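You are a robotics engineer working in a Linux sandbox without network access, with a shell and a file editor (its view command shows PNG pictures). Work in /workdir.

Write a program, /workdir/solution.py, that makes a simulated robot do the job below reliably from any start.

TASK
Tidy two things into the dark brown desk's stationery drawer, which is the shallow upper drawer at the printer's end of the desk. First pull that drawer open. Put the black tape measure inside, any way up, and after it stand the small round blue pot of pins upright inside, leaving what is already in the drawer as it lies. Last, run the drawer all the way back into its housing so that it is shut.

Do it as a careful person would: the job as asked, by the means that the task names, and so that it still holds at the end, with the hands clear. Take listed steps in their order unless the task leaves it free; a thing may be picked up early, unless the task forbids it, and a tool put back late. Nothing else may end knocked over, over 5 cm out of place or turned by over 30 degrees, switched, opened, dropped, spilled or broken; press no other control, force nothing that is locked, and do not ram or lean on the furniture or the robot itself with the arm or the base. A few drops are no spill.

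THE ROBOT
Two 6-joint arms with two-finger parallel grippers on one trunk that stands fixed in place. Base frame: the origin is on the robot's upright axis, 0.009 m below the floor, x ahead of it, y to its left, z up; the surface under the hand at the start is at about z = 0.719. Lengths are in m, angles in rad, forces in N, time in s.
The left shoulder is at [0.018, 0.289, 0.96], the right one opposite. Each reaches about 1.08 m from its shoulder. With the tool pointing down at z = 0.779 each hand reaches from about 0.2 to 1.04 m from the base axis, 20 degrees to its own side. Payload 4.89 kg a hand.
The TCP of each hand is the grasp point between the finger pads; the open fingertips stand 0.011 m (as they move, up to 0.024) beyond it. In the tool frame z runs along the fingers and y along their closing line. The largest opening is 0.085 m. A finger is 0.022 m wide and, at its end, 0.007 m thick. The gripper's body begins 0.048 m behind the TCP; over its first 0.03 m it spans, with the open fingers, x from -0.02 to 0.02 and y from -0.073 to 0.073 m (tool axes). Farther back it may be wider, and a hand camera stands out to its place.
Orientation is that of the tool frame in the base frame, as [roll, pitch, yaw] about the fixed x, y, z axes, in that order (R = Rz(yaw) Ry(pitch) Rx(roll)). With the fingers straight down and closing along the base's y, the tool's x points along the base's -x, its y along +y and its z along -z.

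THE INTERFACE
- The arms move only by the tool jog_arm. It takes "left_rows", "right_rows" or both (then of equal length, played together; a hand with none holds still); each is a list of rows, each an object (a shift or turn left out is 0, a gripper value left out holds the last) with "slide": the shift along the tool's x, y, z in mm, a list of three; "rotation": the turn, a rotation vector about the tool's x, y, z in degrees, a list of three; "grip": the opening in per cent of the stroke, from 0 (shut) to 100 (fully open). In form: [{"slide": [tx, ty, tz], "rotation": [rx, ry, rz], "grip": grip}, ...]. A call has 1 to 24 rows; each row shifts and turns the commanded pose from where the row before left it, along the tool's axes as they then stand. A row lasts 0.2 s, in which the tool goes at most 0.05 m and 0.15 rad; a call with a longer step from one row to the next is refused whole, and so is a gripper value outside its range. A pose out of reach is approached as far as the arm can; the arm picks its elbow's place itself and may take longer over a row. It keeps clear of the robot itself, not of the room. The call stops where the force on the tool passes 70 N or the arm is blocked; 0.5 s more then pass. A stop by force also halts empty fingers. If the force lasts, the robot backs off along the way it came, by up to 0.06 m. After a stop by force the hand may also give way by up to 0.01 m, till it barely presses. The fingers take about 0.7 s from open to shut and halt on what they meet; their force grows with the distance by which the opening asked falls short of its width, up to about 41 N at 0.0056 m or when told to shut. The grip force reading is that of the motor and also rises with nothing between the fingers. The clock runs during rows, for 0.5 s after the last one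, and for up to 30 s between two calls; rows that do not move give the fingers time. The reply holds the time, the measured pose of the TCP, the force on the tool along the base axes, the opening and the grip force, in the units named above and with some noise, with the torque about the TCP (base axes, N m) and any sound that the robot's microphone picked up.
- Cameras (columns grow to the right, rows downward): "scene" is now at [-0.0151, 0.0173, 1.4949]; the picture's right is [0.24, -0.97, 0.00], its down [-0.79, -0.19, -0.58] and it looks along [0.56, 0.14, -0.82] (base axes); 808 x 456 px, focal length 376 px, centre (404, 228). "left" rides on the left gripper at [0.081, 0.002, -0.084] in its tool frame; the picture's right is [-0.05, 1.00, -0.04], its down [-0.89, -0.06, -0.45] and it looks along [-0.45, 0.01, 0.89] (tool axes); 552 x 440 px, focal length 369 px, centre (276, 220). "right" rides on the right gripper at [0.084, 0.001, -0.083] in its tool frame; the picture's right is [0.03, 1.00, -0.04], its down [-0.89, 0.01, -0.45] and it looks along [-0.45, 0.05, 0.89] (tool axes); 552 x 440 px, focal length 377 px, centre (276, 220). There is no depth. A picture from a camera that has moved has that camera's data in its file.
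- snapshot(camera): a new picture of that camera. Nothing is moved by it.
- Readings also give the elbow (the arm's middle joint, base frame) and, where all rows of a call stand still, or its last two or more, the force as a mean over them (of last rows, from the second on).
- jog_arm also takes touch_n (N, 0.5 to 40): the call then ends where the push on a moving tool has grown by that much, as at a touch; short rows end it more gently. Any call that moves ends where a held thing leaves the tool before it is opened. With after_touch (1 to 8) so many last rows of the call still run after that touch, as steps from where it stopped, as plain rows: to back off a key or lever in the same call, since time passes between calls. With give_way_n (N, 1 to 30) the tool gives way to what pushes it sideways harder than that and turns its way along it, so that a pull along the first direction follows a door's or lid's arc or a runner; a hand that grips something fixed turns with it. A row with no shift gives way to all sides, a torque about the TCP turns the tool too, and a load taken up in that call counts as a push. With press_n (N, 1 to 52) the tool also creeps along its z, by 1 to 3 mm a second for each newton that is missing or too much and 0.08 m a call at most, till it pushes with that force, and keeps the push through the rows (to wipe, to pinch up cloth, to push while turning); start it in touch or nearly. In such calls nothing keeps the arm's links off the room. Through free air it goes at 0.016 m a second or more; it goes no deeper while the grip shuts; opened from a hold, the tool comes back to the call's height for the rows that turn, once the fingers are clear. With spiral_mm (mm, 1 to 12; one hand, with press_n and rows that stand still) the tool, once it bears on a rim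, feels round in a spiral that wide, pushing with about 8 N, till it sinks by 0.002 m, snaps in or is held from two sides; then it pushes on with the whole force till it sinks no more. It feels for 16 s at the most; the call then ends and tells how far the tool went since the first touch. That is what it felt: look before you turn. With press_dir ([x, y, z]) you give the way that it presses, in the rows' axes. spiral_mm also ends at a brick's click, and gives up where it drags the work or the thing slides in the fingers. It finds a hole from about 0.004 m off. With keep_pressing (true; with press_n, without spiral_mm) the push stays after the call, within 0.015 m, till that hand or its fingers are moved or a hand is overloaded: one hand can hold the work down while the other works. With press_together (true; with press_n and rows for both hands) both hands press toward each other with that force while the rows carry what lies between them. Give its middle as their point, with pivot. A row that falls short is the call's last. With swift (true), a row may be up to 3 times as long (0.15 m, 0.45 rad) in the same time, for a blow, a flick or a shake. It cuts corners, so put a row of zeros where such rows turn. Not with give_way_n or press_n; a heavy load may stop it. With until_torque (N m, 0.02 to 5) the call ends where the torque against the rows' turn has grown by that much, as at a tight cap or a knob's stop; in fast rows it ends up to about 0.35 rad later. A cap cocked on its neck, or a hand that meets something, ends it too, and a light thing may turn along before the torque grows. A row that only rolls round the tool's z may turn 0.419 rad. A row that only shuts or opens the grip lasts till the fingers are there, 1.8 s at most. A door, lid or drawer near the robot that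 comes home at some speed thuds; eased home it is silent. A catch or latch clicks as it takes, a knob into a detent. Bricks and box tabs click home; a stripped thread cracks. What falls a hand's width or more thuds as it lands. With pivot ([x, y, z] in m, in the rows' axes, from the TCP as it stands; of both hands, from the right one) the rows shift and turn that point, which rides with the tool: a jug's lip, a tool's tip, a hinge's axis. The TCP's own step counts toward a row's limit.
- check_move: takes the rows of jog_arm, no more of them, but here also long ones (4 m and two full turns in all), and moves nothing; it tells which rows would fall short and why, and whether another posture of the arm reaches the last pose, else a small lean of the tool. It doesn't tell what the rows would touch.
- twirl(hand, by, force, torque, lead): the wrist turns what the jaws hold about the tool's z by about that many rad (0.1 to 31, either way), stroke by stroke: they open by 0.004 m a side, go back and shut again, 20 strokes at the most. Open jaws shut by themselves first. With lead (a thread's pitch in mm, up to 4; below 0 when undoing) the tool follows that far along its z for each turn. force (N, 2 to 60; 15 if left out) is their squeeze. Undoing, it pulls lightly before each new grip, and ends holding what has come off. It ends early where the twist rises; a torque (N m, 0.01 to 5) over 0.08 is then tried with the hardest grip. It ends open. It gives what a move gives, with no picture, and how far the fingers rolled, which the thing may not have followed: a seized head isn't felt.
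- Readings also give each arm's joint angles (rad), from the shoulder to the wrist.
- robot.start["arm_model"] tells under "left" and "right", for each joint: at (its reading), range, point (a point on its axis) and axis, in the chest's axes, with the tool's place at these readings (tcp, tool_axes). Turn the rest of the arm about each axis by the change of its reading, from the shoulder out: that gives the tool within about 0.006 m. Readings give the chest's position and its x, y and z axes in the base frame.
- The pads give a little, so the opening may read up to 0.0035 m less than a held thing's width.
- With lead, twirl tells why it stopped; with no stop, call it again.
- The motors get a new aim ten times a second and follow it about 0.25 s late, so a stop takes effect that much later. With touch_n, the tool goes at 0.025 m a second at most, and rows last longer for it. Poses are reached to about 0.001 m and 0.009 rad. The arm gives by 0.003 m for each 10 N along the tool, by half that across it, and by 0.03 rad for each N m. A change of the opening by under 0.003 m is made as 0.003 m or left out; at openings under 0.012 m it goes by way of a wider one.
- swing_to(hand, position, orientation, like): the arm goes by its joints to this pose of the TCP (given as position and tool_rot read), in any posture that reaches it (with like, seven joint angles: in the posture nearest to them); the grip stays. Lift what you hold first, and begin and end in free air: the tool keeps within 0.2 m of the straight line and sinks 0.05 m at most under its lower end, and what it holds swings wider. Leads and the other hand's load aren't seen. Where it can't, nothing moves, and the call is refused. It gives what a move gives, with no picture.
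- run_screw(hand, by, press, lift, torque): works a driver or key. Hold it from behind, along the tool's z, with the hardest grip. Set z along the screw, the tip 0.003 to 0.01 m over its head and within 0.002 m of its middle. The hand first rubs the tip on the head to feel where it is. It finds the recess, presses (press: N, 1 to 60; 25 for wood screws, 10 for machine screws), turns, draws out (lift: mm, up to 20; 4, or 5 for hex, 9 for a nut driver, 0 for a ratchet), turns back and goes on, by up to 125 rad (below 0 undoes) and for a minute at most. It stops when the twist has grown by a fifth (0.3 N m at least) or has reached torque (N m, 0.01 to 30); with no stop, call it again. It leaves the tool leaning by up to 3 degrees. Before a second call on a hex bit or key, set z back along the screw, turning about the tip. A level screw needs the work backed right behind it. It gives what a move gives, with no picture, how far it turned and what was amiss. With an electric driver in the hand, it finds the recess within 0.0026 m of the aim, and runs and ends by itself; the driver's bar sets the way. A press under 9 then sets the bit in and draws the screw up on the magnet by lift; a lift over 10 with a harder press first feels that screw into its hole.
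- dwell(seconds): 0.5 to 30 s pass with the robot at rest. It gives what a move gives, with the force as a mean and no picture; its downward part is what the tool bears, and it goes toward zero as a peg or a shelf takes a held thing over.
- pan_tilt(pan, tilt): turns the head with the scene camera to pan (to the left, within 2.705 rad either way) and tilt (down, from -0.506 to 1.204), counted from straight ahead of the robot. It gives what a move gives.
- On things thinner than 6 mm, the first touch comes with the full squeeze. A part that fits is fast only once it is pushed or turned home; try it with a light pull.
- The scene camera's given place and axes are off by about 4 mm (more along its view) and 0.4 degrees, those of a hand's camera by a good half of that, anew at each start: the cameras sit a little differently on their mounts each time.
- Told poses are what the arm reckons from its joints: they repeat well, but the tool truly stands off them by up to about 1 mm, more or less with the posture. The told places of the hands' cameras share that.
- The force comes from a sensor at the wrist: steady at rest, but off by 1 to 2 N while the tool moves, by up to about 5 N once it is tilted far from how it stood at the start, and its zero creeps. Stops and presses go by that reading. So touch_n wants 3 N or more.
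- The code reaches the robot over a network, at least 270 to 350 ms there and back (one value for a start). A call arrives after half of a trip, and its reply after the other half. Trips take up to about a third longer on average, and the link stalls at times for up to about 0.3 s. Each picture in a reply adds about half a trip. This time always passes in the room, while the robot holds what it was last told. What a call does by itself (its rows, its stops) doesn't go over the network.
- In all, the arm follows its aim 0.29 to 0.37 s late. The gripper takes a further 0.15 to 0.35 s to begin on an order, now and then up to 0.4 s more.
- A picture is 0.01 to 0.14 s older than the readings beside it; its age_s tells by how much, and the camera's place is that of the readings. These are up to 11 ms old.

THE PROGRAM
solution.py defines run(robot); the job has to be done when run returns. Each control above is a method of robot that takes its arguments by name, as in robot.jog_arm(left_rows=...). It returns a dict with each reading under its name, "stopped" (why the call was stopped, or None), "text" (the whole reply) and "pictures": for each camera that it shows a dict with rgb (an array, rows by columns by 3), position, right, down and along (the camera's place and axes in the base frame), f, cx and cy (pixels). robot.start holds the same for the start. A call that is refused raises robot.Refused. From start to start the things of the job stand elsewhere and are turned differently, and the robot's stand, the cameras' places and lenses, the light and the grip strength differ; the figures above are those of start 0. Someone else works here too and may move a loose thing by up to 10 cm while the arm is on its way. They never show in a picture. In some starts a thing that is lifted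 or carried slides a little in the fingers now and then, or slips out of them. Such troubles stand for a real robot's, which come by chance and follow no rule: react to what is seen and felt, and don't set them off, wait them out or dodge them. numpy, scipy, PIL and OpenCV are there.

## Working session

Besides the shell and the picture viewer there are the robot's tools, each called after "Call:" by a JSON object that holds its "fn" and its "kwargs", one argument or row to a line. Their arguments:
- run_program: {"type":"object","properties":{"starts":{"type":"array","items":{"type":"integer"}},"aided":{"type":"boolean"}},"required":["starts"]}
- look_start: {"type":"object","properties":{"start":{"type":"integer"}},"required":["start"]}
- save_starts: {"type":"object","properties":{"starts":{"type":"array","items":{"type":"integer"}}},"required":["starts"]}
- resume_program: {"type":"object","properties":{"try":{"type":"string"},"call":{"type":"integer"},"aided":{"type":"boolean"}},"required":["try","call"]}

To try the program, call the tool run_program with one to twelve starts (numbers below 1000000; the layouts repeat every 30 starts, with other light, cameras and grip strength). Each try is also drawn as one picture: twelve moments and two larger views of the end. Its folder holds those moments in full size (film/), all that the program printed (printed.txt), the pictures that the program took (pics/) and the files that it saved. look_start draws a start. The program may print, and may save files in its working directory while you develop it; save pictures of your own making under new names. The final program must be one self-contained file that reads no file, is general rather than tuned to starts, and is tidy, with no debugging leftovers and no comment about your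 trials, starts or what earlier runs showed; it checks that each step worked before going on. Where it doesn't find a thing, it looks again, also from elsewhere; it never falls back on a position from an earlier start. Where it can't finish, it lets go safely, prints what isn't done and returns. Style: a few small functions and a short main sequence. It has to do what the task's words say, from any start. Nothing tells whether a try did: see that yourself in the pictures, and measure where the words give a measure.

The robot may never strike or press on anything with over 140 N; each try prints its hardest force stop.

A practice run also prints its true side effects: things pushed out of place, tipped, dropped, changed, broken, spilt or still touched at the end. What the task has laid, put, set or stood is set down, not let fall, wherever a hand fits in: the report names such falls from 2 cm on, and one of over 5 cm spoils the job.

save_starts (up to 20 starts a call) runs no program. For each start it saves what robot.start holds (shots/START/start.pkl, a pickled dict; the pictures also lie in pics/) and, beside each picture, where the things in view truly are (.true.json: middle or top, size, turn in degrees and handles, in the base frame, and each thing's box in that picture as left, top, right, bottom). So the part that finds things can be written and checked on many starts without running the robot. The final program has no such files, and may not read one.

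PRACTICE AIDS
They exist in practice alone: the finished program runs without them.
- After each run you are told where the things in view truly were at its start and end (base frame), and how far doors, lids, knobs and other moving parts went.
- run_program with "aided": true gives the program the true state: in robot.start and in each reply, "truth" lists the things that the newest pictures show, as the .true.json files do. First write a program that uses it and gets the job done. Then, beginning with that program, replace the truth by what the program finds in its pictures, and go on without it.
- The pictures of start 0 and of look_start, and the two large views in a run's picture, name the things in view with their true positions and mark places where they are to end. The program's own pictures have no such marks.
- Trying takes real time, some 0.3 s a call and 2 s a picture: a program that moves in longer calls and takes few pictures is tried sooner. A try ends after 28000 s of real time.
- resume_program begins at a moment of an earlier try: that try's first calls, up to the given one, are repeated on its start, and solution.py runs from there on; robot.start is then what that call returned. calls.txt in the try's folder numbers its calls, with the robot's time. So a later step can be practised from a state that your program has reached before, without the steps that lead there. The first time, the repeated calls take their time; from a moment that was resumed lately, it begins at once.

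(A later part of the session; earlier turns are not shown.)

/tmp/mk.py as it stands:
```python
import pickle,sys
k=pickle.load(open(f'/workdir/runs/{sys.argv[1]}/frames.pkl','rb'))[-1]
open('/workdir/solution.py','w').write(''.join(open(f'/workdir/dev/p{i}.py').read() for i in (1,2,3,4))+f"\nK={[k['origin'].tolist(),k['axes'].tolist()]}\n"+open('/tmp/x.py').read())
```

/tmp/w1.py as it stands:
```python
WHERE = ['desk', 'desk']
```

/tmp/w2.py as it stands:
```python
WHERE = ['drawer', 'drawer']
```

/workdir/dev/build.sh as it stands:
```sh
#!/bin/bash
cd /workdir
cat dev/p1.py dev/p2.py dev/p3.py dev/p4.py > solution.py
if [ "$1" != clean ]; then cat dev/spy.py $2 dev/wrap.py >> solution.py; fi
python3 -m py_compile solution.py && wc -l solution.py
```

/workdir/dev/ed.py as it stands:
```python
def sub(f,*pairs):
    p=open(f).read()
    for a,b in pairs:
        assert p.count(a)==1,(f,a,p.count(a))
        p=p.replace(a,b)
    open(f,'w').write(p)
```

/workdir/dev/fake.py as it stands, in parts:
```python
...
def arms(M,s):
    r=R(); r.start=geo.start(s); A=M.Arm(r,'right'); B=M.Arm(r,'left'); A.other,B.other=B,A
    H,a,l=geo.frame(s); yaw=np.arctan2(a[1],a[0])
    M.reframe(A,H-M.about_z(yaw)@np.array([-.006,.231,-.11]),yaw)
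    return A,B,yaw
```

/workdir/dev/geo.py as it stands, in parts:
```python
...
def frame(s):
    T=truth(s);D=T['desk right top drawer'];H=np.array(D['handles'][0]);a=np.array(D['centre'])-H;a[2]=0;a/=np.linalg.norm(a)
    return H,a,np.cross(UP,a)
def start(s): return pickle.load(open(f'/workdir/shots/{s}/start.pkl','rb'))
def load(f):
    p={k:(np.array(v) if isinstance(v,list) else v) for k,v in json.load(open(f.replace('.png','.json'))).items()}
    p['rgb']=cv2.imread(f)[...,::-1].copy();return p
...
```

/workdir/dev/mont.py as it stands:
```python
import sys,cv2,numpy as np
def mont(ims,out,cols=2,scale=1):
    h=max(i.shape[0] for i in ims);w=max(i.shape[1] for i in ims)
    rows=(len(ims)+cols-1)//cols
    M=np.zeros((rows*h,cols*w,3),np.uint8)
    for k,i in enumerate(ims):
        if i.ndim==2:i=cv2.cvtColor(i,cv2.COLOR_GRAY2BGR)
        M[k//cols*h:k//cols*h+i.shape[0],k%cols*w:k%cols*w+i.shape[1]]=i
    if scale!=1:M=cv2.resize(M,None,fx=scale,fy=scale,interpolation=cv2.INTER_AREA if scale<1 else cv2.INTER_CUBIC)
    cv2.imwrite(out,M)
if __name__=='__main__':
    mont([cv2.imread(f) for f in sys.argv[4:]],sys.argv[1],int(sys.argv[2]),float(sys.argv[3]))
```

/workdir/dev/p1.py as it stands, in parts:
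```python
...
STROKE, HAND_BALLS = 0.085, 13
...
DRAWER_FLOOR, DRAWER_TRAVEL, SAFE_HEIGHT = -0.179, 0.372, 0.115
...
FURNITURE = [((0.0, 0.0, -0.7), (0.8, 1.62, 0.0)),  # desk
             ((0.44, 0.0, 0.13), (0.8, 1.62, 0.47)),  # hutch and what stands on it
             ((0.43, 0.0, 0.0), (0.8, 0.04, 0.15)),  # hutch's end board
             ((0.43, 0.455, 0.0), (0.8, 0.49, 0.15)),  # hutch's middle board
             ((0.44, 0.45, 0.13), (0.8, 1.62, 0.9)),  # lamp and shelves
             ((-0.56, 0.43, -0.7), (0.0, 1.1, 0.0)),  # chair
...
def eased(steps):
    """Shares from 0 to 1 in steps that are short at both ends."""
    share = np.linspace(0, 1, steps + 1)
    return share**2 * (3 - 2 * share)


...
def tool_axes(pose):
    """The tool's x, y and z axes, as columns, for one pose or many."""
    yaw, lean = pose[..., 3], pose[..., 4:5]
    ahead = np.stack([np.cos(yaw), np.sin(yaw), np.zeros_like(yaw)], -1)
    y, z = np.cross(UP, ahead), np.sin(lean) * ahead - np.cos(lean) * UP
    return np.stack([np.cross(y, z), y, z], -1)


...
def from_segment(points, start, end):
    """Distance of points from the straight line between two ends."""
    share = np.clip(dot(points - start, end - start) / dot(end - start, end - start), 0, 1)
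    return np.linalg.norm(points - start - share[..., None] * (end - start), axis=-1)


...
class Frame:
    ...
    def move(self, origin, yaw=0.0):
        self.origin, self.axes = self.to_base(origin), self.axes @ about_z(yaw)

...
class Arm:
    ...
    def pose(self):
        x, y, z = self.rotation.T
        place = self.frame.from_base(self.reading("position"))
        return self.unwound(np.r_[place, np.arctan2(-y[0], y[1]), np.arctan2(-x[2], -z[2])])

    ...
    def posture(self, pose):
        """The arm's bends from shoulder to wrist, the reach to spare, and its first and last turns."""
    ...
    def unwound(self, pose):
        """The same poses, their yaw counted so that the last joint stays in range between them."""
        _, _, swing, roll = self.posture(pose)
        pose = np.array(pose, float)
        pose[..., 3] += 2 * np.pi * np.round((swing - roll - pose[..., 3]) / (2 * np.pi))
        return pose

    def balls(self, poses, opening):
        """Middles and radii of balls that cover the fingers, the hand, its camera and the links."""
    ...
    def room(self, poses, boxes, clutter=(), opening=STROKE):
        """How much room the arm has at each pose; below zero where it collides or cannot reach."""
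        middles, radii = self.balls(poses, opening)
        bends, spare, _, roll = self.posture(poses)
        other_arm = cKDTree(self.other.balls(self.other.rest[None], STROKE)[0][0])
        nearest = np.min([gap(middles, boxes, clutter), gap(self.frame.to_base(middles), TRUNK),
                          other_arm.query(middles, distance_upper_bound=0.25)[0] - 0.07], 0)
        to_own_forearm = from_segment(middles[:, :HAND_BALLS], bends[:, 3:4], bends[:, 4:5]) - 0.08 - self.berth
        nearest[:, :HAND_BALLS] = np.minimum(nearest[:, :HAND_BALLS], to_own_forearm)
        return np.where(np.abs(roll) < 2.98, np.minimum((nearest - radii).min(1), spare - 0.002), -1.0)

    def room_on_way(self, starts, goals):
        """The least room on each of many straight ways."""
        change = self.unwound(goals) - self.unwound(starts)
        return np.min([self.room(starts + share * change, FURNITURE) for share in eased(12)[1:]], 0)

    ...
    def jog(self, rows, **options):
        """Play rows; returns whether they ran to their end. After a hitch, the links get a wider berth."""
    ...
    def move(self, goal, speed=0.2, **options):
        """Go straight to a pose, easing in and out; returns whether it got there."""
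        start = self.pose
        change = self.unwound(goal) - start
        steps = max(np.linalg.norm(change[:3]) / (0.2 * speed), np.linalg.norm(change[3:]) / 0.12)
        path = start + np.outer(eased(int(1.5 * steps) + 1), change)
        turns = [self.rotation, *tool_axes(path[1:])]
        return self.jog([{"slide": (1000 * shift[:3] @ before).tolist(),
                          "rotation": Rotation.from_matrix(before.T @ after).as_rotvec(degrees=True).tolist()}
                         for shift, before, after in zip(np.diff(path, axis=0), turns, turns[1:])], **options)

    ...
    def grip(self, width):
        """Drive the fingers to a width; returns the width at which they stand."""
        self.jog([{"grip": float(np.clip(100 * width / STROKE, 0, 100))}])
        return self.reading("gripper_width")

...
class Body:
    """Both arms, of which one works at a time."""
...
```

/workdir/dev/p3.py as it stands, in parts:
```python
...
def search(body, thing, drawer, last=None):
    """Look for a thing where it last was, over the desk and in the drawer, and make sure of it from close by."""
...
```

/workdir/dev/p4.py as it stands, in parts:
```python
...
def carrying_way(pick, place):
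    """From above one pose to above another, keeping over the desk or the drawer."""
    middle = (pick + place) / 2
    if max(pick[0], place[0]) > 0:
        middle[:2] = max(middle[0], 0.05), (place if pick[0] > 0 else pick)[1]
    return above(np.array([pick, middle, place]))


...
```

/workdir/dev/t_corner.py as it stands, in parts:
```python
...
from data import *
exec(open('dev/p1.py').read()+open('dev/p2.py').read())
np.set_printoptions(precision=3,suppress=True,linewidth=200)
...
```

```bash
cd /workdir && python3 dev/rep.py 030; grep -v "^  snap" runs/030_start17/log.txt | grep -B3 -A14 "## take True right" | tail -50 | cut -c1-330; grep -A14 "## take" runs/030_start5/log.txt | cut -c1-250
```

```text
030_start4 corr[ 0.07 -0.02  0.11] ex[0.8, 0.86] bar[(0, 0.78)] w0.0696 g44 F14/14 tb2
     T.93 T.91 T.8 [T r l0.0 w0.035]
    !  84.7 r move<bring<carry 9 p[0.9348, -0.1323, 0.8299] F[0.1, 0.2, -2.6] w0.032 g43.0 ['stopped right hand out of reach, approached as far as the arm can: row 7 (row 7: joint 3 at its end (1 is at the shoulder); short by 0.019 m an
    !  85.8 r move<bring<carry 2 p[0.9354, -0.1299, 0.8291] F[-0.1, 0.4, -2.3] w0.032 g43.5 ['stopped right hand out of reach, approached as far as the arm can: row 1 (row 1: joint 3 at its end (1 is at the shoulder); short by 0.023 m a
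    !  87.0 r bring<carry<transfer 7 p[0.9341, -0.1307, 0.8292] F[0.5, -0.1, -2.3] w0.032 g43.0 ['stopped right hand out of reach, approached as far as the arm can: row 1 (row 1: joint 3 at its end (1 is at the shoulder); short by 0.001
    !! Refused: row 1 steps farther than a row can; nothing moved
030_start5 corr[ 0.03 -0.01  0.06] ex[0.92] bar[(1, 0.79)] w0.0696 g32 F14/14 tb2
     T- T.91 T.94 T.92 [T r l-0.5 w0.035]
    !  88.5 r bring<carry<transfer 7 p[0.7996, -0.2164, 0.8197] F[1.0, -0.8, 0.3] w0.0 g26.4 stopped in row 5 (right hand): the held thing left the tool; the commanded pose is now the measured one 
    !! Refused: row 1 steps farther than a row can; nothing moved
030_start17 corr[ 0.02 -0.03  0.06] ex[0.8] bar[(1, 0.79)] w0.0695 g36 F13/13 tb2
     T- T- T- T- T.87 T.85 T.79 [T r l-0.5 w0.035] <F> T.83L T.89L T.77L [T r l0.0 w0.070] <F> T.86L T.9L T.73L [T r l0.0 w0.070] <F> T.88L T.9L T.78L [T r l0.0 w0.070] <T> Td.89L Td.88L P- P.9 P.95 P.92 [T r l-0.5 w0.040]
    !  192.6 r move<bring<bring 5 p[0.7755, -0.2362, 0.832] F[0.5, 0.1, 0.3] w0.0565 g0.0 stopped in row 5 (right hand): the held thing left the tool; the commanded pose is now the measured one 
    !  238.1 r move<bring<bring 10 p[0.6726, -0.1532, 0.8316] F[0.5, 0.4, 0.8] w0.0169 g1.9 stopped in row 7 (right hand): the held thing left the tool; the commanded pose is now the measured one 
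    !  341.7 r move<bring<carry 12 p[0.8031, -0.249, 0.8204] F[0.2, -1.3, 0.6] w0.0396 g35.9 ["stopped right hand out of reach, approached as far as the arm can: row 9 (row 9: the arm would meet the robot's body; short by 0.001 m and 0.
    !  343.5 r grip<bring<carry 1 p[0.8918, -0.2798, 0.9063] F[13.4, -13.1, 18.3] w0.0835 g0.1 stopped in row 1 (right hand): the force on the tool passed its limit at 318 N (the readings are from after the stop); the commanded pose is 
    !  346.0 r grip<bring<carry 1 p[0.8715, -0.2556, 0.7994] F[-0.4, -1.2, 1.4] w0.0 g30.3 {'the right forearm leant on something, up to 20 N': '', 'stops so far': '1, the hardest at 318 N'}
    !  349.0 r grip<withdraw<carry 1 p[0.9281, -0.3701, 0.8497] F[75.4, -59.3, 39.5] w0.0274 g0.0 stopped in row 1 (right hand): the force on the tool passed its limit at 442 N (the readings are from after the stop); the commanded pose 
    !! Refused: row 1 steps farther than a row can; nothing moved
## take True right [0.17  0.275 0.024 3.83  0.   ] 0.07
  235.7 r move<bring<bring 5 p[0.7842, -0.2271, 0.8319] F[0.5, 0.3, -2.5] w0.072 g36.7   
  238.1 r move<bring<bring 10 p[0.6726, -0.1532, 0.8316] F[0.5, 0.4, 0.8] w0.0169 g1.9 stopped in row 7 (right hand): the held thing left the tool; the commanded pose is now the measured one  
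  240.2 r grip<withdraw<carry 1 p[0.6731, -0.1531, 0.8313] F[-0.2, 0.5, 0.8] w0.085 g0.0   
  242.3 r move<withdraw<carry 6 p[0.6722, -0.1531, 0.8917] F[0.6, 0.4, 0.1] w0.085 g0.1   
  243.4 r grip<withdraw<carry 1 p[0.6722, -0.1532, 0.8915] F[0.2, 0.3, 0.1] w0.085 g0.1   
## carry False [0.17  0.275 0.024 3.83  0.   ] [-0.141  0.131 -0.155  3.927  0.   ] 0.07
  245.9 r move<look_down_at<search 7 p[0.659, -0.1165, 1.0552] F[0.8, -0.5, 0.0] w0.085 g0.2   
## spot tape measure desk (0.88, 1, array([0.123, 0.217, 5.401])) true [0.122 0.217 0.015] yaw 47.0 tilt 90 err [ 0.956 -0.44 ]
  249.3 r move<look_down_at<search 8 p[0.6736, -0.1641, 0.8638] F[1.3, 0.1, 0.3] w0.085 g0.1   
## spot tape measure desk (0.9, 1, array([0.122, 0.218, 5.413])) true [0.122 0.217 0.015] yaw 47.0 tilt 90 err [-0.363  0.056]
  271.1 r move<travel<transfer 6 p[0.7232, -0.1853, 0.8322] F[-0.1, 0.4, 0.1] w0.085 g0.1   
## spot tape measure desk (0.78, 1, array([0.121, 0.218, 5.437])) true [0.122 0.217 0.015] yaw 47.0 tilt 90 err [-0.957  0.991]
  272.9 r grip<take<transfer 1 p[0.7231, -0.1853, 0.832] F[-0.2, 0.4, 0.2] w0.085 g0.1   
  277.5 r move<take<transfer 4 p[0.7234, -0.1853, 0.741] F[0.1, 0.2, 0.4] w0.085 g0.0   
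  279.6 r grip<take<transfer 1 p[0.7232, -0.1854, 0.7412] F[-0.9, -0.3, 1.1] w0.072 g36.7   
## take True right [0.122 0.218 0.024 3.842 0.   ] 0.07
  281.5 r move<bring<bring 5 p[0.7238, -0.1857, 0.8316] F[0.0, 0.0, -3.0] w0.072 g36.7   
  283.6 r move<bring<bring 6 p[0.6438, -0.1219, 0.8322] F[0.1, 0.2, -2.4] w0.072 g36.6   
  286.5 r move<bring<bring 10 p[0.623, 0.0685, 0.8309] F[0.0, -0.5, -2.8] w0.072 g36.5   
  289.8 r move<bring<bring 12 p[0.6234, 0.0677, 0.5975] F[0.1, 0.2, -2.2] w0.072 g36.5   
  293.7 r move<bring<bring 22 p[0.6237, 0.068, 0.5625] F[0.3, 0.9, -1.7] w0.072 g36.0 stopped in row 15 (right hand): the force on the tool changed by as much as was asked; the commanded pose now lies on the row's line, as far along as the tool got  
  295.2 r grip<withdraw<carry 1 p[0.6237, 0.0681, 0.5626] F[0.0, 0.4, 0.5] w0.0853 g0.0   
  297.2 r move<withdraw<carry 6 p[0.6231, 0.0681, 0.6224] F[0.3, 0.3, -0.3] w0.0853 g0.1   
  299.8 r move<rise<withdraw 8 p[0.6234, 0.0676, 0.832] F[-0.2, 0.0, -0.6] w0.0853 g0.2   
  300.8 r grip<withdraw<carry 1 p[0.6233, 0.0676, 0.8317] F[0.0, 0.3, -0.3] w0.0853 g0.0   
## carry True [0.122 0.218 0.024 3.842 0.   ] [-0.141  0.146 -0.155  3.927  0.   ] 0.07
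  303.2 r move<look_down_at<search 6 p[0.6093, 0.0771, 0.8651] F[0.4, -0.3, 0.3] w0.0853 g0.1   
## spot tape measure drawer (0.89, 1, array([-0.142,  0.147,  5.513])) true [-0.142  0.146 -0.164] yaw 52.0 tilt 90 err [-0.675  0.752]
  305.6 r move<look_down_at<search 2 p[0.5932, 0.1112, 0.8645] F[0.6, -0.6, 0.4] w0.0853 g0.0   
## spot tape measure drawer (0.88, 1, array([-0.141,  0.147,  5.489])) true [-0.142  0.146 -0.164] yaw 52.0 tilt 90 err [0.406 0.711]
--
  327.7 r grip<take<transfer 1 p[1.0337, -0.347, 0.8325] F[0.5, -0.1, 0.7] w0.0684 g0.1   
  332.1 r move<take<transfer 4 p[1.0345, -0.3468, 0.746] F[0.1, 0.0, 0.8] w0.0684 g0.1   
  334.3 r grip<take<transfer 1 p[1.0345, -0.3468, 0.7461] F[0.1, -0.2, 0.9] w0.04 g36.2   
## take True right [ 0.316  0.509  0.029  3.821 -0.5  ] 0.04
  336.0 r move<bring<carry 4 p[1.0345, -0.3465, 0.8312] F[0.4, -0.1, -0.8] w0.04 g36.6   
  339.0 r move<bring<carry 10 p[0.8032, -0.2486, 0.8318] F[0.7, -0.4, -0.3] w0.0396 g36.0   
  341.7 r move<bring<carry 12 p[0.8031, -0.249, 0.8204] F[0.2, -1.3, 0.6] w0.0396 g35.9  ["stopped right hand out of reach, approached as far as the arm can: row 9 (row 9: the arm would meet the robot's body; short by 0.001 m and 0.052 rad)"] 
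  343.5 r grip<bring<carry 1 p[0.8918, -0.2798, 0.9063] F[13.4, -13.1, 18.3] w0.0835 g0.1 stopped in row 1 (right hand): the force on the tool passed its limit at 318 N (the readings are from after the stop); the commanded pose is now the measured one  {'stops so far': '1, the hardest at 318 N'}
  346.0 r grip<bring<carry 1 p[0.8715, -0.2556, 0.7994] F[-0.4, -1.2, 1.4] w0.0 g30.3   {'the right forearm leant on something, up to 20 N': '', 'stops so far': '1, the hardest at 318 N'}
  349.0 r grip<withdraw<carry 1 p[0.9281, -0.3701, 0.8497] F[75.4, -59.3, 39.5] w0.0274 g0.0 stopped in row 1 (right hand): the force on the tool passed its limit at 442 N (the readings are from after the stop); the commanded pose is now the measured one  {'the right forearm leant on something, up to 452 N': '', 'hardest press o
Stopped, as row 1 steps farther than a row can; nothing moved. Not done: stand the pot of pins in, shut the drawer.
Traceback (most recent call last):
  File "solution.py", line 869, in run
    put_away(body, thing, drawer)
    ~~~~~~~~^^^^^^^^^^^^^^^^^^^^^
  File "solution.py", line 842, in put_away
    settled = not plan or transfer(body, thing, seen, before, plan)
                          ~~~~~~~~^^^^^^^^^^^^^^^^^^^^^^^^^^^^^^^^^
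## take True right [ 0.23   0.551  0.04  -1.309 -0.5  ] 0.035
  82.5 r move<bring<carry 3 p[0.9819, -0.0493, 0.8338] F[0.3, -0.5, -3.1] w0.032 g32.9   
  85.5 r move<bring<carry 10 p[0.8006, -0.2155, 0.8343] F[0.3, -0.1, -2.5] w0.032 g32.7   
  86.7 r move<bring<carry 1 p[0.7997, -0.2161, 0.8195] F[-0.1, -0.2, -1.6] w0.032 g32.5   
  88.5 r bring<carry<transfer 7 p[0.7996, -0.2164, 0.8197] F[1.0, -0.8, 0.3] w0.0 g26.4 stopped in row 5 (right hand): the held thing left the tool; the commanded pose is now the measured one  
  90.5 r grip<bring<carry 1 p[0.7996, -0.2164, 0.8197] F[1.3, -0.6, 0.6] w0.0852 g0.0   
  92.6 r grip<bring<carry 1 p[0.7996, -0.2164, 0.8197] F[1.2, -1.0, 0.6] w0.0 g26.1   
  95.2 r bring<carry<transfer 7 p[0.7993, -0.2165, 0.8203] F[-0.3, 0.2, 0.3] w0.0 g26.6   
  97.2 r grip<withdraw<carry 1 p[0.7995, -0.2166, 0.8205] F[-0.1, 0.3, 0.4] w0.0636 g0.1   
Stopped, as row 1 steps farther than a row can; nothing moved. Not done: put the tape measure in, stand the pot of pins in, shut the drawer.
Traceback (most recent call last):
  File "solution.py", line 869, in run
    put_away(body, thing, drawer)
    ~~~~~~~~^^^^^^^^^^^^^^^^^^^^^
  File "solution.py", line 842, in put_away
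```

```bash
cd /workdir && cat > /tmp/e.py <<'E'
import sys; sys.path.insert(0,'dev')
from ed import sub
sub('dev/p1.py',
('''        change = self.unwound(goal) - start
        steps = max(np.linalg.norm(change[:3]) / (0.2 * speed), np.linalg.norm(change[3:]) / 0.12)
        path = start + np.outer(eased(int(1.5 * steps) + 1), change)
        turns = [self.rotation, *tool_axes(path[1:])]
''','''        change, askew = self.unwound(goal) - start, Rotation.from_matrix(tool_axes(start).T @ self.rotation)
        steps = np.linalg.norm(change[:3]) / (0.2 * speed), (np.linalg.norm(change[3:]) + askew.magnitude()) / 0.12
        shares = eased(int(1.5 * max(steps)) + 1)
        path = start + np.outer(shares, change)
        turns = tool_axes(path) @ Rotation.from_rotvec(np.outer(1 - shares, askew.as_rotvec())).as_matrix()
'''))
E
python3 /tmp/e.py; cat > /tmp/x.py <<'E'
def run(robot):
    import re,pickle
    np.set_printoptions(precision=3,suppress=True,linewidth=200)
    b=Body(robot); b.frame.origin,b.frame.axes=map(np.array,K)
    rng=np.random.default_rng(0); out=[]
    def own(arm,P):
        m,r=arm.balls(P,STROKE); bends=arm.posture(P)[0]
        D=from_segment(m[:,:13],bends[:,3:4],bends[:,4:5])-0.07-r[:13]
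        return D.min(1),D.argmin(1)
    for n in range(260):
        arm=b.arms[n%2]; start=arm.pose
        while True:
            g=arm.unwound(np.r_[rng.uniform(-.3,.35),rng.uniform(0.05,.55),rng.uniform(-.15,.35),rng.uniform(0,6.28),rng.choice([-1,1])*rng.uniform(.8,1.5)])
            _,sp,_,roll=arm.posture(g)
            if sp>0.005 and abs(roll)<2.95 and (own(arm,g[None])[0][0]<0.02 or rng.random()<.1): break
        path=start+np.outer(np.r_[np.linspace(0,.5,5)[:-1],np.linspace(.5,1,21)],g-start); turns=tool_axes(path)
        rows=[{"slide": (1000 * shift[:3] @ before).tolist(),"rotation": Rotation.from_matrix(before.T @ after).as_rotvec(degrees=True).tolist()} for shift, before, after in zip(np.diff(path, axis=0), turns, turns[1:])]
        t=robot.check_move(**{arm.name+'_rows':rows})['text']
        out.append((arm.name,path,own(arm,path),arm.room(path,[]),arm.posture(path)[1:],t))
    pickle.dump(out,open('cm.pkl','wb'))
E
python3 /tmp/mk.py 027_start5; head -3 runs/027_start5/calls.txt; cat /tmp/plans.txt | cut -c1-150
```

```text
1 4.5 s jog_arm
2 9.0 s jog_arm
3 9.4 s snapshot
```

Call:
{"fn": "resume_program", "kwargs": {
  "try": "027_start5",
  "call": 2,
  "aided": true
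}}

```text
start 5: the program ran to its end; ended at 110 s after 260 calls; force stops 0; side effects: none; picture: runs/031_start5/film.png
truly, at the start (base frame, m): desk right top drawer middle [0.732, -0.247, 0.566], slid to 0.0 (shut 0.0, open 0.38); tape measure middle [0.986, -0.049, 0.753], turned 57.0 degrees; pot of pins middle [0.721, -0.167, 0.742], turned 62.0 degrees; copy holder middle [0.845, -0.542, 1.023], turned -141.0 degrees; desk right writing slide middle [0.75, -0.27, 0.67], slid to 0.0 (shut 0.0, open 0.3); office chair seat middle [0.709, 0.617, 0.753], turned to -0.0 degrees (shut 0.0, open 360.0)
truly, at the end (base frame, m): desk right top drawer middle [0.732, -0.247, 0.566], slid to 0.0 (shut 0.0, open 0.38); tape measure middle [0.986, -0.049, 0.753], turned 57.0 degrees; pot of pins middle [0.721, -0.167, 0.742], turned 62.0 degrees
truly, parts that move: desk right top drawer slides from 0 (shut) to 380 (open) mm: 0 at the start, 0 to 0 on the way, 0 at the end; desk right writing slide slides from 0 (shut) to 300 (open) mm: 0 at the start, 0 to 0 on the way, 0 at the end; office chair seat turns from 0 (shut) to 360 (open) degrees: -0 at the start, -0 to -0 on the way, -0 at the end
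```

```bash
cd /workdir && cat > /tmp/a.py <<'E'
import pickle,re,numpy as np,collections
np.set_printoptions(precision=3,suppress=True,linewidth=200)
O=pickle.load(open('runs/031_start5/cm.pkl','rb'))
print(O[0][-1][:700]); print(O[1][-1][:400])
G=collections.defaultdict(list)
for name,path,(own,k),room,(sp,sw,roll),t in O:
    m=re.search(r'rows? (\d+)[^:(]*: ([^;]*)',t)
    if not m: G['ok'].append((own.min(),room.min())); continue
    i=int(m[1]); G[m[2][:40]].append((own[i],room[:i+1].min()))
    if room[:i+1].min()>-0.003: print(name,i,m[2],path[i],'own',own[i-1:i+1],k[i],'room',room[:i+1].min(),sp[i],roll[i])
for k,v in G.items(): print(k,len(v),np.percentile(v,[0,10,50,90,100],axis=0).T)
E
python3 /tmp/a.py | cut -c1-700
```

```text
every row is in reach
every row is in reach
ok 191 [[-0.053 -0.027  0.009  0.06   0.06 ]
 [-0.063 -0.037 -0.001  0.05   0.05 ]]
the arm would meet the robot's body 68 [[-0.024 -0.014 -0.004  0.005  0.03 ]
 [-0.052 -0.039 -0.017 -0.009 -0.005]]
the arm would meet the other arm 1 [[ 0.006  0.006  0.006  0.006  0.006]
 [-0.009 -0.009 -0.009 -0.009 -0.009]]
```

```bash
cd /workdir && sed -i 's/bends\[:, 4:5\]) - 0.08 - self.berth/bends[:, 4:5]) - 0.085 - self.berth/' dev/p1.py && cat > dev/x_drop.py <<'E'


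_bring = bring
_dropped = set()


def bring(arm, place):
    """practice only: let each thing fall once, tilted"""
    key = round(float(place[2] - DRAWER_FLOOR + 0.008 * tool_axes(place)[2, 2]), 3) == 0.022
    if key in _dropped or place[0] > 0.03: return _bring(arm, place)
    _dropped.add(key)
    rng = np.random.default_rng(int(arm.robot.start['pictures']['scene']['rgb'].sum()) + key)
    way = carrying_way(arm.pose, place); lean = arm.pose[4]
    if not (arm.move(way[0]) and arm.move(way[1])): return False
    for _ in range(300):
        if WHERE[key] == 'desk': goal = np.r_[rng.uniform(0.08, 0.25), rng.uniform(0.15, 0.4), 0.11, way[1][3:]]
        else: goal = np.r_[rng.uniform(-0.2, -0.08), rng.uniform(0.13, 0.3), 0.1, way[2][3:]]
        if key: goal[4] += rng.choice([-0.7, 0.7])
        if arm.room_on_way(arm.pose, goal[None])[0] > 0.01 and arm.room(goal[None], FURNITURE)[0] > 0.03: break
    else: return _bring(arm, place)
    if not arm.move(goal): return False
    if not key: arm.jog([{"rotation": [4, 0, 0]}] * 5)
    arm.grip(STROKE); arm.grip(0)
    return False
E
dev/build.sh spy "dev/x_drop.py /tmp/w1.py"; cut -c1-150 /tmp/plans.txt | grep -c . ; grep "NOPLAN\|STAGE" /tmp/plans.txt
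```

```text
975 solution.py
76
```

Call:
{"fn": "run_program", "kwargs": {
  "starts": [4,5,17],
  "aided": true
}}

```text
start 4: the program ran to its end; ended at 335 s after 125 calls; force stops 0; side effects: none; picture: runs/032_start4/film.png
truly, at the start (base frame, m): desk right top drawer middle [0.858, -0.21, 0.562], slid to 0.0 (shut 0.0, open 0.38); tape measure middle [0.826, -0.267, 0.748], turned -15.0 degrees; pot of pins middle [0.856, -0.384, 0.737], turned 80.0 degrees; wire spool middle [1.002, -0.028, 0.74], turned -39.0 degrees
truly, at the end (base frame, m): desk right top drawer middle [0.858, -0.21, 0.562], slid to 0.0 (shut 0.0, open 0.38); tape measure middle [0.801, -0.285, 0.552], turned -9.0 degrees; pot of pins middle [0.986, -0.205, 0.558], turned 123.0 degrees; sticky notes middle [0.708, -0.222, 0.541], turned -108.0 degrees; desk right writing slide middle [0.881, -0.229, 0.666], slid to 0.0 (shut 0.0, open 0.3); calculator middle [0.866, -0.087, 0.546], turned -127.0 degrees; wire spool middle [1.002, -0.028, 0.74], turned -39.0 degrees; usb stick middle [0.823, -0.189, 0.54], turned -118.0 degrees
truly, parts that move: desk right top drawer slides from 0 (shut) to 380 (open) mm: 0 at the start, 0 to 366.3 on the way, 0 at the end; desk right writing slide slides from 0 (shut) to 300 (open) mm: 0 at the start, 0 to 0 on the way, 0 at the end; desk right file drawer slides from 0 (shut) to 400 (open) mm: 0 at the start, 0 to 0 on the way, 0 at the end; stapler arm turns from 0 (shut) to 9 (open) degrees: -0 at the start, -0 to -0 on the way, -0 at the end; printer power switch turns from 0 (shut) to 18 (open) degrees: -0 at the start, -0 to -0 on the way, -0 at the end
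Done: both things are in the drawer, and it is shut. take:1r carry:0 take:1r carry:1 take:1r carry:0 take:1r carry:1 27 pics

start 5: the program ran to its end; ended at 350 s after 132 calls; force stops 0; side effects: none; picture: runs/032_start5/film.png
truly, at the start (base frame, m): desk right top drawer middle [0.732, -0.247, 0.566], slid to 0.0 (shut 0.0, open 0.38); tape measure middle [0.986, -0.049, 0.753], turned 57.0 degrees; pot of pins middle [0.721, -0.167, 0.742], turned 62.0 degrees; copy holder middle [0.845, -0.542, 1.023], turned -141.0 degrees; desk right writing slide middle [0.75, -0.27, 0.67], slid to 0.0 (shut 0.0, open 0.3); office chair seat middle [0.709, 0.617, 0.753], turned to -0.0 degrees (shut 0.0, open 360.0)
truly, at the end (base frame, m): desk right top drawer middle [0.732, -0.247, 0.566], slid to 0.0 (shut 0.0, open 0.38); tape measure middle [0.705, -0.309, 0.556], turned 84.0 degrees; pot of pins middle [0.805, -0.265, 0.563], turned 72.0 degrees; sticky notes middle [0.578, -0.232, 0.545], turned -157.0 degrees; desk right writing slide middle [0.75, -0.27, 0.67], slid to 0.0 (shut 0.0, open 0.3); calculator middle [0.764, -0.126, 0.55], turned -141.0 degrees; usb stick middle [0.689, -0.218, 0.545], turned -160.0 degrees
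truly, parts that move: desk right top drawer slides from 0 (shut) to 380 (open) mm: 0 at the start, 0 to 363.2 on the way, 0 at the end; desk right writing slide slides from 0 (shut) to 300 (open) mm: 0 at the start, 0 to 0 on the way, 0 at the end; office chair seat turns from 0 (shut) to 360 (open) degrees: -0 at the start, -0 to -0 on the way, -0 at the end; desk right file drawer slides from 0 (shut) to 400 (open) mm: 0 at the start, 0 to 0 on the way, 0 at the end; stapler arm turns from 0 (shut) to 9 (open) degrees: -0 at the start, -0 to -0 on the way, -0 at the end; desk lamp head turns from -20 (shut) to 30 (open) degrees: 0.3 at the start, 0.3 to 0.3 on the way, 0.3 at the end
Done: both things are in the drawer, and it is shut. take:1r carry:0 take:1r carry:0 take:1r carry:1 take:1r carry:0 take:1r carry:1 30 pics

start 17: the program ran to its end; ended at 358 s after 138 calls; force stops 0; side effects: none; picture: runs/032_start17/film.png
truly, at the start (base frame, m): desk right top drawer middle [0.742, -0.286, 0.563], slid to 0.0 (shut 0.0, open 0.38); tape measure middle [0.9, -0.38, 0.75], turned 96.0 degrees; pot of pins middle [1.037, -0.35, 0.739], turned -175.0 degrees; copy holder middle [0.682, -0.597, 1.02], turned -174.0 degrees; desk right writing slide middle [0.745, -0.316, 0.667], slid to 0.0 (shut 0.0, open 0.3)
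truly, at the end (base frame, m): desk right top drawer middle [0.742, -0.286, 0.563], slid to 0.0 (shut 0.0, open 0.38); desk right writing slide middle [0.745, -0.316, 0.667], slid to 0.0 (shut 0.0, open 0.3)
truly, parts that move: desk right top drawer slides from 0 (shut) to 380 (open) mm: 0 at the start, 0 to 368.2 on the way, 0 at the end; desk right writing slide slides from 0 (shut) to 300 (open) mm: 0 at the start, 0 to 0 on the way, 0 at the end; desk right file drawer slides from 0 (shut) to 400 (open) mm: 0 at the start, 0 to 0 on the way, 0 at the end
Done: both things are in the drawer, and it is shut. take:1r carry:0 take:1r carry:0 take:1r carry:1 take:1r carry:0 take:1r carry:1 29 pics
```

```bash
cd /workdir && python3 dev/rep.py 032; grep -c . /tmp/plans.txt; grep "NOPLAN\|STAGE" /tmp/plans.txt; awk '{print $2,$3,$4}' /tmp/plans.txt | sed 's#/.* # #' | sort | uniq -c | sort -k3 | head -12; dev/build.sh spy "dev/x_drop.py /tmp/w2.py"
```

```text
032_start4 corr[ 0.07 -0.02  0.11] ex[0.8, 0.86] bar[(0, 0.8), (0, 0.78)] w0.0693 g43 F13/16 tb4
     T.93 T.91 T.8 [T r l0.0 w0.035] <F> T.85L T.84L T.76L [T r l0.0 w0.070] <T> Td.81L Td.8L P.85 P.92 P.85 [T r l0.0 w0.040] <F> P.87L P.84L P.82L [T r l0.7 w0.040] <T> Pd.87 Pd.87
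    !  323.0 r move<shut_drawer 24 p[0.6805, -0.0656, 0.6048] F[-0.5, 4.3, 0.7] w0.0693 g42.2 stopped in row 14 (right hand): the force on the tool changed by as much as was asked; the commanded pose now lies on the row's line, as far a
032_start5 corr[ 0.03 -0.01  0.06] ex[0.92] bar[(1, 0.78), (1, 0.78)] w0.0692 g33 F15/17 tb4
     T- T.92 T.93 T.9 [T r l-0.5 w0.035] <F> T.84L T.87L T.72 [T r l0.0 w0.070] <F> T.83L T.85L T.73 [T r l0.0 w0.070] <T> Td.84L Td.81L P.87 P.95 P.93 [T r l0.0 w0.040] <F> P.88 P.95 P.92 [T r l0.0 w0.040] <T> Pd.88 Pd.88
    !  144.2 r move<bring<bring 5 p[0.5812, -0.1598, 0.8341] F[-0.1, -0.2, -0.2] w0.0484 g1.8 stopped in row 5 (right hand): the held thing left the tool; the commanded pose is now the measured one 
    !  337.5 r move<shut_drawer 24 p[0.5891, -0.0673, 0.6092] F[-3.9, 1.0, -0.3] w0.0696 g31.9 stopped in row 15 (right hand): the force on the tool changed by as much as was asked; the commanded pose now lies on the row's line, as far 
032_start17 corr[ 0.02 -0.03  0.06] ex[0.82] bar[(1, 0.81), (0, 0.79)] w0.0695 g37 F11/12 tb4
     T.61 T.77 T.78 [T r l-0.5 w0.035] <F> T.88 T.89 T.67 [T r l-0.1 w0.035] <F> T.85L T.89L T.78L [T r l-0.1 w0.070] <T> Td.88L Td.88L P.57 P.93 P.94 [T r l0.5 w0.040] <F> P.87 P.9 P.94 [T r l0.0 w0.040] <T> Pd.9 Pd.89
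    !  100.0 r move<bring<carry 13 p[0.7528, -0.2505, 0.8313] F[-0.2, -0.5, 1.1] w0.0 g19.5 stopped in row 8 (right hand): the held thing left the tool; the commanded pose is now the measured one 
    !  152.9 r move<bring<bring 4 p[0.8169, -0.3094, 0.8321] F[-0.2, 0.1, 0.3] w0.0 g26.5 stopped in row 4 (right hand): the held thing left the tool; the commanded pose is now the measured one 
    !  253.6 r move<bring<carry 11 p[0.8019, -0.1851, 0.8311] F[-0.1, -0.8, 0.6] w0.0281 g0.9 stopped in row 11 (right hand): the held thing left the tool; the commanded pose is now the measured one {'heard': 'thud'}
    !  345.4 l move<shut_drawer 24 p[0.7162, -0.0583, 0.6081] F[3.1, -0.8, -0.2] w0.0695 g36.4 stopped in row 12 (left hand): the force on the tool changed by as much as was asked; the commanded pose now lies on the row's line, as far a
90
      1 r 0.31 v0.028
      1 r 0.34 v0.028
     18 r 0.37 v0.020
     45 r 0.37 v0.021
     11 r 0.37 v0.022
      1 r 0.37 v0.023
      1 r 0.37 v0.027
      1 r 0.37 v0.028
      3 r 0.37 v0.029
      8 l 0.37 v0.051
975 solution.py
```

Call:
{"fn": "run_program", "kwargs": {
  "starts": [6,7,2,33,88],
  "aided": true
}}

```text
start 6: the program ran to its end; ended at 399 s after 159 calls; force stops 0; side effects: phial tipped; desk usb stick was pushed out of place; phial was dropped, not set down; tape measure was dropped, not set down; pot of pins was let fall 23 cm into its place; picture: runs/033_start6/film.png
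truly, at the start (base frame, m): desk right top drawer middle [0.854, -0.396, 0.565], slid to 0.0 (shut 0.0, open 0.38); tape measure middle [0.944, -0.313, 0.751], turned -23.0 degrees; pot of pins middle [0.851, -0.157, 0.74], turned 23.0 degrees; desk right writing slide middle [0.872, -0.419, 0.669], slid to 0.0 (shut 0.0, open 0.3)
truly, at the end (base frame, m): desk right top drawer middle [0.623, -0.113, 0.565], slid to 0.3648 (shut 0.0, open 0.38); tape measure middle [0.624, -0.145, 0.555], turned -37.0 degrees; inside of the desk right top drawer top [0.658, -0.156, 0.539], turned -141.0 degrees; pot of pins middle [0.54, -0.197, 0.559], turned 130.0 degrees; magnifying glass middle [0.635, -0.232, 0.548], turned -142.0 degrees; sticky notes middle [0.461, -0.077, 0.544], turned -118.0 degrees; eraser middle [0.522, -0.013, 0.544], turned 175.0 degrees; calculator middle [0.661, 0.01, 0.549], turned -152.0 degrees; ruler middle [0.778, -0.304, 0.54], turned -141.0 degrees
truly, parts that move: desk right top drawer slides from 0 (shut) to 380 (open) mm: 0 at the start, 0 to 364.9 on the way, 364.8 at the end; desk right writing slide slides from 0 (shut) to 300 (open) mm: 0 at the start, 0 to 0 on the way, 0 at the end; desk right file drawer slides from 0 (shut) to 400 (open) mm: 0 at the start, 0 to 0 on the way, 0 at the end; stapler arm turns from 0 (shut) to 9 (open) degrees: -0 at the start, -0 to -0 on the way, -0 at the end
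Stopped, as the pot of pins could not be put in the drawer. Not done: stand the pot of pins in, shut the drawer. take:1r carry:0 take:1r carry:1 take:1r carry:0 57 pics

start 7: the program ran to its end; ended at 441 s after 153 calls; force stops 0; side effects: desk usb stick was pushed out of place; phial was dropped, not set down; pot of pins was let fall 22 cm into its place; picture: runs/033_start7/film.png
truly, at the start (base frame, m): desk right top drawer middle [0.817, -0.242, 0.565], slid to 0.0 (shut 0.0, open 0.38); tape measure middle [0.731, -0.139, 0.752], turned 59.0 degrees; pot of pins middle [0.882, -0.21, 0.741], turned 54.0 degrees; desk right writing slide middle [0.84, -0.261, 0.669], slid to 0.0 (shut 0.0, open 0.3); copy holder middle [0.982, -0.512, 1.023], turned -131.0 degrees
truly, at the end (base frame, m): desk right top drawer middle [0.817, -0.242, 0.565], slid to -0.0 (shut 0.0, open 0.38); tape measure middle [0.754, -0.29, 0.555], turned 88.0 degrees; pot of pins middle [0.833, -0.247, 0.562], turned 9.0 degrees; wire spool middle [0.941, -0.094, 0.743], turned -41.0 degrees; desk right writing slide middle [0.84, -0.261, 0.669], slid to 0.0 (shut 0.0, open 0.3); calculator middle [0.844, -0.111, 0.549], turned -128.0 degrees
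truly, parts that move: desk right top drawer slides from 0 (shut) to 380 (open) mm: 0 at the start, 0 to 363.5 on the way, -0 at the end; desk right writing slide slides from 0 (shut) to 300 (open) mm: 0 at the start, 0 to 0 on the way, 0 at the end; desk right file drawer slides from 0 (shut) to 400 (open) mm: 0 at the start, 0 to 0 on the way, 0 at the end; stapler arm turns from 0 (shut) to 9 (open) degrees: -0 at the start, -0 to -0 on the way, -0 at the end
Done: both things are in the drawer, and it is shut. take:1r carry:0 take:1r carry:0 take:1r carry:1 take:1r carry:0 take:1r carry:1 take:1r carry:1 34 pics

start 2: the program ran to its end; ended at 458 s after 188 calls; force stops 0; side effects: desk magnifier was pushed out of place; tape measure was dropped, not set down; tape measure was let fall 26 cm into its place; picture: runs/033_start2/film.png
truly, at the start (base frame, m): desk right top drawer middle [0.84, -0.398, 0.56], slid to 0.0 (shut 0.0, open 0.38); tape measure middle [1.006, -0.464, 0.747], turned -85.0 degrees; pot of pins middle [0.884, -0.317, 0.736], turned -99.0 degrees
truly, at the end (base frame, m): desk right top drawer middle [0.609, -0.115, 0.56], slid to 0.3658 (shut 0.0, open 0.38); tape measure middle [0.699, -0.179, 0.55], turned -131.0 degrees; inside of the desk right top drawer top [0.644, -0.158, 0.534], turned -141.0 degrees; pot of pins middle [0.884, -0.317, 0.736], turned -99.0 degrees; wire spool middle [0.996, -0.266, 0.738], turned -51.0 degrees; desk right writing slide middle [0.859, -0.421, 0.664], slid to 0.0 (shut 0.0, open 0.3); magnifying glass middle [0.646, -0.278, 0.543], turned -178.0 degrees; ruler middle [0.759, -0.307, 0.536], turned -144.0 degrees; usb stick middle [0.578, -0.086, 0.539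], turned -118.0 degrees; calculator middle [0.641, 0.01, 0.544], turned -142.0 degrees; eraser middle [0.518, -0.018, 0.54], turned -138.0 degrees; sticky notes middle [0.465, -0.099, 0.539], turned -101.0 degrees
truly, parts that move: desk right top drawer slides from 0 (shut) to 380 (open) mm: 0 at the start, 0 to 365.8 on the way, 365.8 at the end; desk right writing slide slides from 0 (shut) to 300 (open) mm: 0 at the start, 0 to 0 on the way, 0 at the end; desk right file drawer slides from 0 (shut) to 400 (open) mm: 0 at the start, 0 to 0 on the way, 0 at the end; stapler arm turns from 0 (shut) to 9 (open) degrees: -0 at the start, -0 to -0 on the way, -0 at the end
Stopped, as the tape measure could not be put in the drawer. Not done: put the tape measure in, stand the pot of pins in, shut the drawer. take:1r carry:0 take:0r take:0r take:0r take:0r take:0r take:0r take:0r take:0r take:0r take:0r take:0r 50 pics

start 33: the program ran to its end; ended at 327 s after 128 calls; force stops 0; side effects: phial tipped; phial was dropped, not set down; pot of pins was let fall 25 cm into its place; picture: runs/033_start33/film.png
truly, at the start (base frame, m): desk right top drawer middle [0.9, 0.252, 0.561], slid to 0.0 (shut 0.0, open 0.38); tape measure middle [1.036, 0.695, 0.748], turned -144.0 degrees; pot of pins middle [1.025, 0.401, 0.737], turned -44.0 degrees; office chair seat middle [0.272, 0.845, 0.748], turned to -0.0 degrees (shut 0.0, open 360.0)
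truly, at the end (base frame, m): desk right top drawer middle [0.596, 0.285, 0.561], slid to 0.3064 (shut 0.0, open 0.38); tape measure middle [0.62, 0.279, 0.569], turned -127.0 degrees; inside of the desk right top drawer top [0.651, 0.279, 0.535], turned -96.0 degrees; pot of pins middle [0.45, 0.329, 0.558], turned -39.0 degrees; desk right writing slide middle [0.93, 0.248, 0.665], slid to 0.0 (shut 0.0, open 0.3); magnifying glass middle [0.687, 0.201, 0.544], turned -101.0 degrees; usb stick middle [0.544, 0.271, 0.54], turned -79.0 degrees; calculator middle [0.523, 0.396, 0.545], turned -100.0 degrees; eraser middle [0.475, 0.287, 0.541], turned -54.0 degrees; sticky notes middle [0.471, 0.199, 0.54], turned -96.0 degrees
truly, parts that move: desk right top drawer slides from 0 (shut) to 380 (open) mm: 0 at the start, 0 to 306.4 on the way, 306.4 at the end; office chair seat turns from 0 (shut) to 360 (open) degrees: -0 at the start, -0 to -0 on the way, -0 at the end; desk right writing slide slides from 0 (shut) to 300 (open) mm: 0 at the start, 0 to 0 on the way, 0 at the end; desk right file drawer slides from 0 (shut) to 400 (open) mm: 0 at the start, 0 to 0 on the way, 0 at the end; stapler arm turns from 0 (shut) to 9 (open) degrees: -0 at the start, -0 to -0 on the way, -0 at the end; desk lamp power switch turns from 0 (shut) to 18 (open) degrees: -0 at the start, -0 to -0 on the way, -0 at the end
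Stopped, as the pot of pins was not found. Not done: stand the pot of pins in, shut the drawer. take:1l carry:1 take:1l carry:0 40 pics

start 88: the program ran to its end; ended at 380 s after 152 calls; force stops 0; side effects: phial tipped; desk eraser was pushed out of place; desk usb stick was pushed out of place; phial was dropped, not set down; pot of pins was let fall 25 cm into its place; picture: runs/033_start88/film.png
truly, at the start (base frame, m): desk right top drawer middle [0.743, -0.319, 0.564], slid to 0.0 (shut 0.0, open 0.38); tape measure middle [1.067, -0.329, 0.751], turned 72.0 degrees; pot of pins middle [0.752, -0.173, 0.74], turned 32.0 degrees; copy holder middle [0.672, -0.627, 1.021], turned -176.0 degrees; stapler arm middle [0.725, -0.595, 0.758], turned to -0.0 degrees (shut 0.0, open 9.0); desk right writing slide middle [0.745, -0.349, 0.668], slid to 0.0 (shut 0.0, open 0.3); stapler middle [0.726, -0.596, 0.733], turned 146.0 degrees
truly, at the end (base frame, m): desk right top drawer middle [0.715, 0.046, 0.564], slid to 0.3668 (shut 0.0, open 0.38); tape measure middle [0.65, 0.02, 0.572], turned 34.0 degrees; inside of the desk right top drawer top [0.719, -0.009, 0.538], turned -176.0 degrees; pot of pins middle [0.72, 0.03, 0.558], turned 55.0 degrees; magnifying glass middle [0.658, -0.065, 0.547], turned -158.0 degrees; calculator middle [0.81, 0.122, 0.548], turned -177.0 degrees; usb stick middle [0.746, 0.16, 0.543], turned -80.0 degrees; sticky notes middle [0.594, 0.154, 0.543], turned -137.0 degrees; eraser middle [0.699, 0.207, 0.544], turned -177.0 degrees; desk right writing slide middle [0.745, -0.349, 0.668], slid to 0.0 (shut 0.0, open 0.3)
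truly, parts that move: desk right top drawer slides from 0 (shut) to 380 (open) mm: 0 at the start, 0 to 366.8 on the way, 366.8 at the end; stapler arm turns from 0 (shut) to 9 (open) degrees: -0 at the start, -0 to -0 on the way, -0 at the end; desk right writing slide slides from 0 (shut) to 300 (open) mm: 0 at the start, 0 to 0 on the way, 0 at the end; desk right file drawer slides from 0 (shut) to 400 (open) mm: -0 at the start, -0 to -0 on the way, -0 at the end
Stopped, as the pot of pins could not be put in the drawer. Not done: stand the pot of pins in, shut the drawer. take:1r carry:1 take:0r take:1r carry:0 52 pics
```

```bash
cd /workdir && python3 dev/rep.py 033 | cut -c1-420 | grep -v shut_drawer | awk '!/move<take/ || c++<3'; python3 - <<'E'
import sys,glob,cv2; sys.path.insert(0,'dev')
from mont import mont
import json
ims=[]
for r,k in (('6',-1),('2',-1),('88',-1),('33',-1),('33',-6),('2',-3)):
    ims.append(cv2.imread(sorted(glob.glob(f'runs/033_start{r}/pics/*.png'))[k]))
mont(ims,'/tmp/m.png',3)
E
```

```text
033_start2 corr[ 0.04 -0.03  0.06] ex[0.84, 0.78] bar[(-2, 0.81)] w0.0696 g23 F11/11 tb2
     T- T- T- T.54 T.84 T.65 [T r l0.6 w0.074] <F> Td.77L Td.79L Td.75L [F r l0.1 w0.070] Td.78L Td.8L Td.74L [F r l0.1 w0.070] Td.78L Td.79L Td.75L [F r l0.1 w0.070] Td.79L Td.78L Td.75L [F r l0.1 w0.070] Td.8L Td.78L Td.75L [F r l0.1 w0.070] Td.78L Td.78L Td.75L [F r l0.1 w0.070] Td.79L Td.79L Td.75L [F r l0.1 w0.070] Td.79L Td.78L Td.74L [F r l0.1 w0.070] Td.79L Td.78L Td.75L [F r l0.1 w0.070] Td.78L Td.79L Td.75L
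    !  144.1 r move<take<transfer 11 p[0.6922, -0.1789, 0.6257] F[-0.1, 0.2, 0.7] w0.0851 g0.1 stopped in row 8 (right hand): the force on the tool changed by as much as was asked; the commanded pose now lies on the row's line, as far a
    !  173.8 r move<take<transfer 11 p[0.6941, -0.175, 0.6256] F[-0.9, 0.3, 1.7] w0.0851 g0.1 stopped in row 8 (right hand): the force on the tool changed by as much as was asked; the commanded pose now lies on the row's line, as far al
    !  203.8 r move<take<transfer 11 p[0.6935, -0.176, 0.6253] F[-0.8, 0.5, 1.2] w0.0851 g0.1 stopped in row 8 (right hand): the force on the tool changed by as much as was asked; the commanded pose now lies on the row's line, as far al
    !! Stopped, as the tape measure could not be put in the drawer. Not done: put the tape measure in, stand the pot of pins in, shut the drawer.
033_start6 corr[ 0.03 -0.01  0.01] ex[0.79] bar[(0, 0.81)] w0.0697 g36 F17/17 tb2
     T.79 T.87 T.84 [T r l0.1 w0.035] <F> Td.84L Td.84L Td.83L [T r l-0.1 w0.070] <T> Td.81L Td.8L P- P- P- P.83 P.91 P.84 [T r l0.0 w0.040] <F> Pd.83L Pd.84L Pd.83L Pd.84L Pd.85L Pd.85L Pd.84L Pd.83L Pd.84L Pd.81L Pd.84L Pd.83L Pd.83L Pd.84L Pd.81L Pd.84L Pd.82L Pd.85L Pd.84L Pd.84L Pd.84L Pd.83L Pd.84L Pd.81L
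    !! Stopped, as the pot of pins could not be put in the drawer. Not done: stand the pot of pins in, shut the drawer.
033_start7 corr[ 0.03 -0.03  0.07] ex[0.87, 0.75] bar[(-2, 0.82), (-2, 0.78)] w0.0686 g36 F13/13 tb4
     T.82 T.89 T.85 [T r l0.0 w0.035] <F> Td.84L Td.83L Td.78L [T r l0.0 w0.070] <F> Td.83L Td.82L Td.79L [T r l0.0 w0.070] <T> Td.8L Td.8L P.86 P.93 P.91 [T r l-0.4 w0.040] <F> Pd.79L Pd.79L Pd.79L [T r l-0.5 w0.040] <T> P.91 P.91 P.89 [T r l-0.4 w0.040] <T> Pd.85 Pd.86
    !  147.9 r move<bring<bring 14 p[0.4387, -0.0203, 0.643] F[0.0, -0.3, 0.3] w0.0328 g2.3 stopped in row 6 (right hand): the held thing left the tool; the commanded pose is now the measured one 
033_start33 corr[ 0.09 -0.03  0.15] ex[0.83, 0.77] bar[(5, 0.77)] w0.0696 g38 F13/13 tb2
     T- T.89 T.91 T.85 [T l l0.6 w0.035] <T> Td.82 Td.83 P- P.84 P.86 P.82 [T l l-0.3 w0.040] <F> Pd.57 Pd- P- P- Pd- P- P- P- P- Pd- Pd.56 Pd- P- P- Pd.65 Pd- P- P- P- P- Pd-
    !! Stopped, as the pot of pins was not found. Not done: stand the pot of pins in, shut the drawer.
033_start88 corr[ 0.02 -0.01  0.08] ex[0.9] bar[(-1, 0.79)] w0.0697 g36 F12/12 tb2
     T- T.93 T.88 T.84 [T r l-0.5 w0.070] <T> Td.89 Td.86 P.84 P.93 P.93 [F r l0.0 w0.040] P.84 P.92 P.91 [T r l0.0 w0.040] <F> Pd.83L Pd.86L Pd.85L Pd.86L Pd.85L Pd.85L Pd.86L Pd.86L Pd.85L Pd.85L Pd.85L Pd.85L Pd.86L Pd.85L Pd.85L Pd.86L Pd.85L Pd.85L Pd.85L Pd.85L Pd.86L Pd.85L
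    !! Stopped, as the pot of pins could not be put in the drawer. Not done: stand the pot of pins in, shut the drawer.
```

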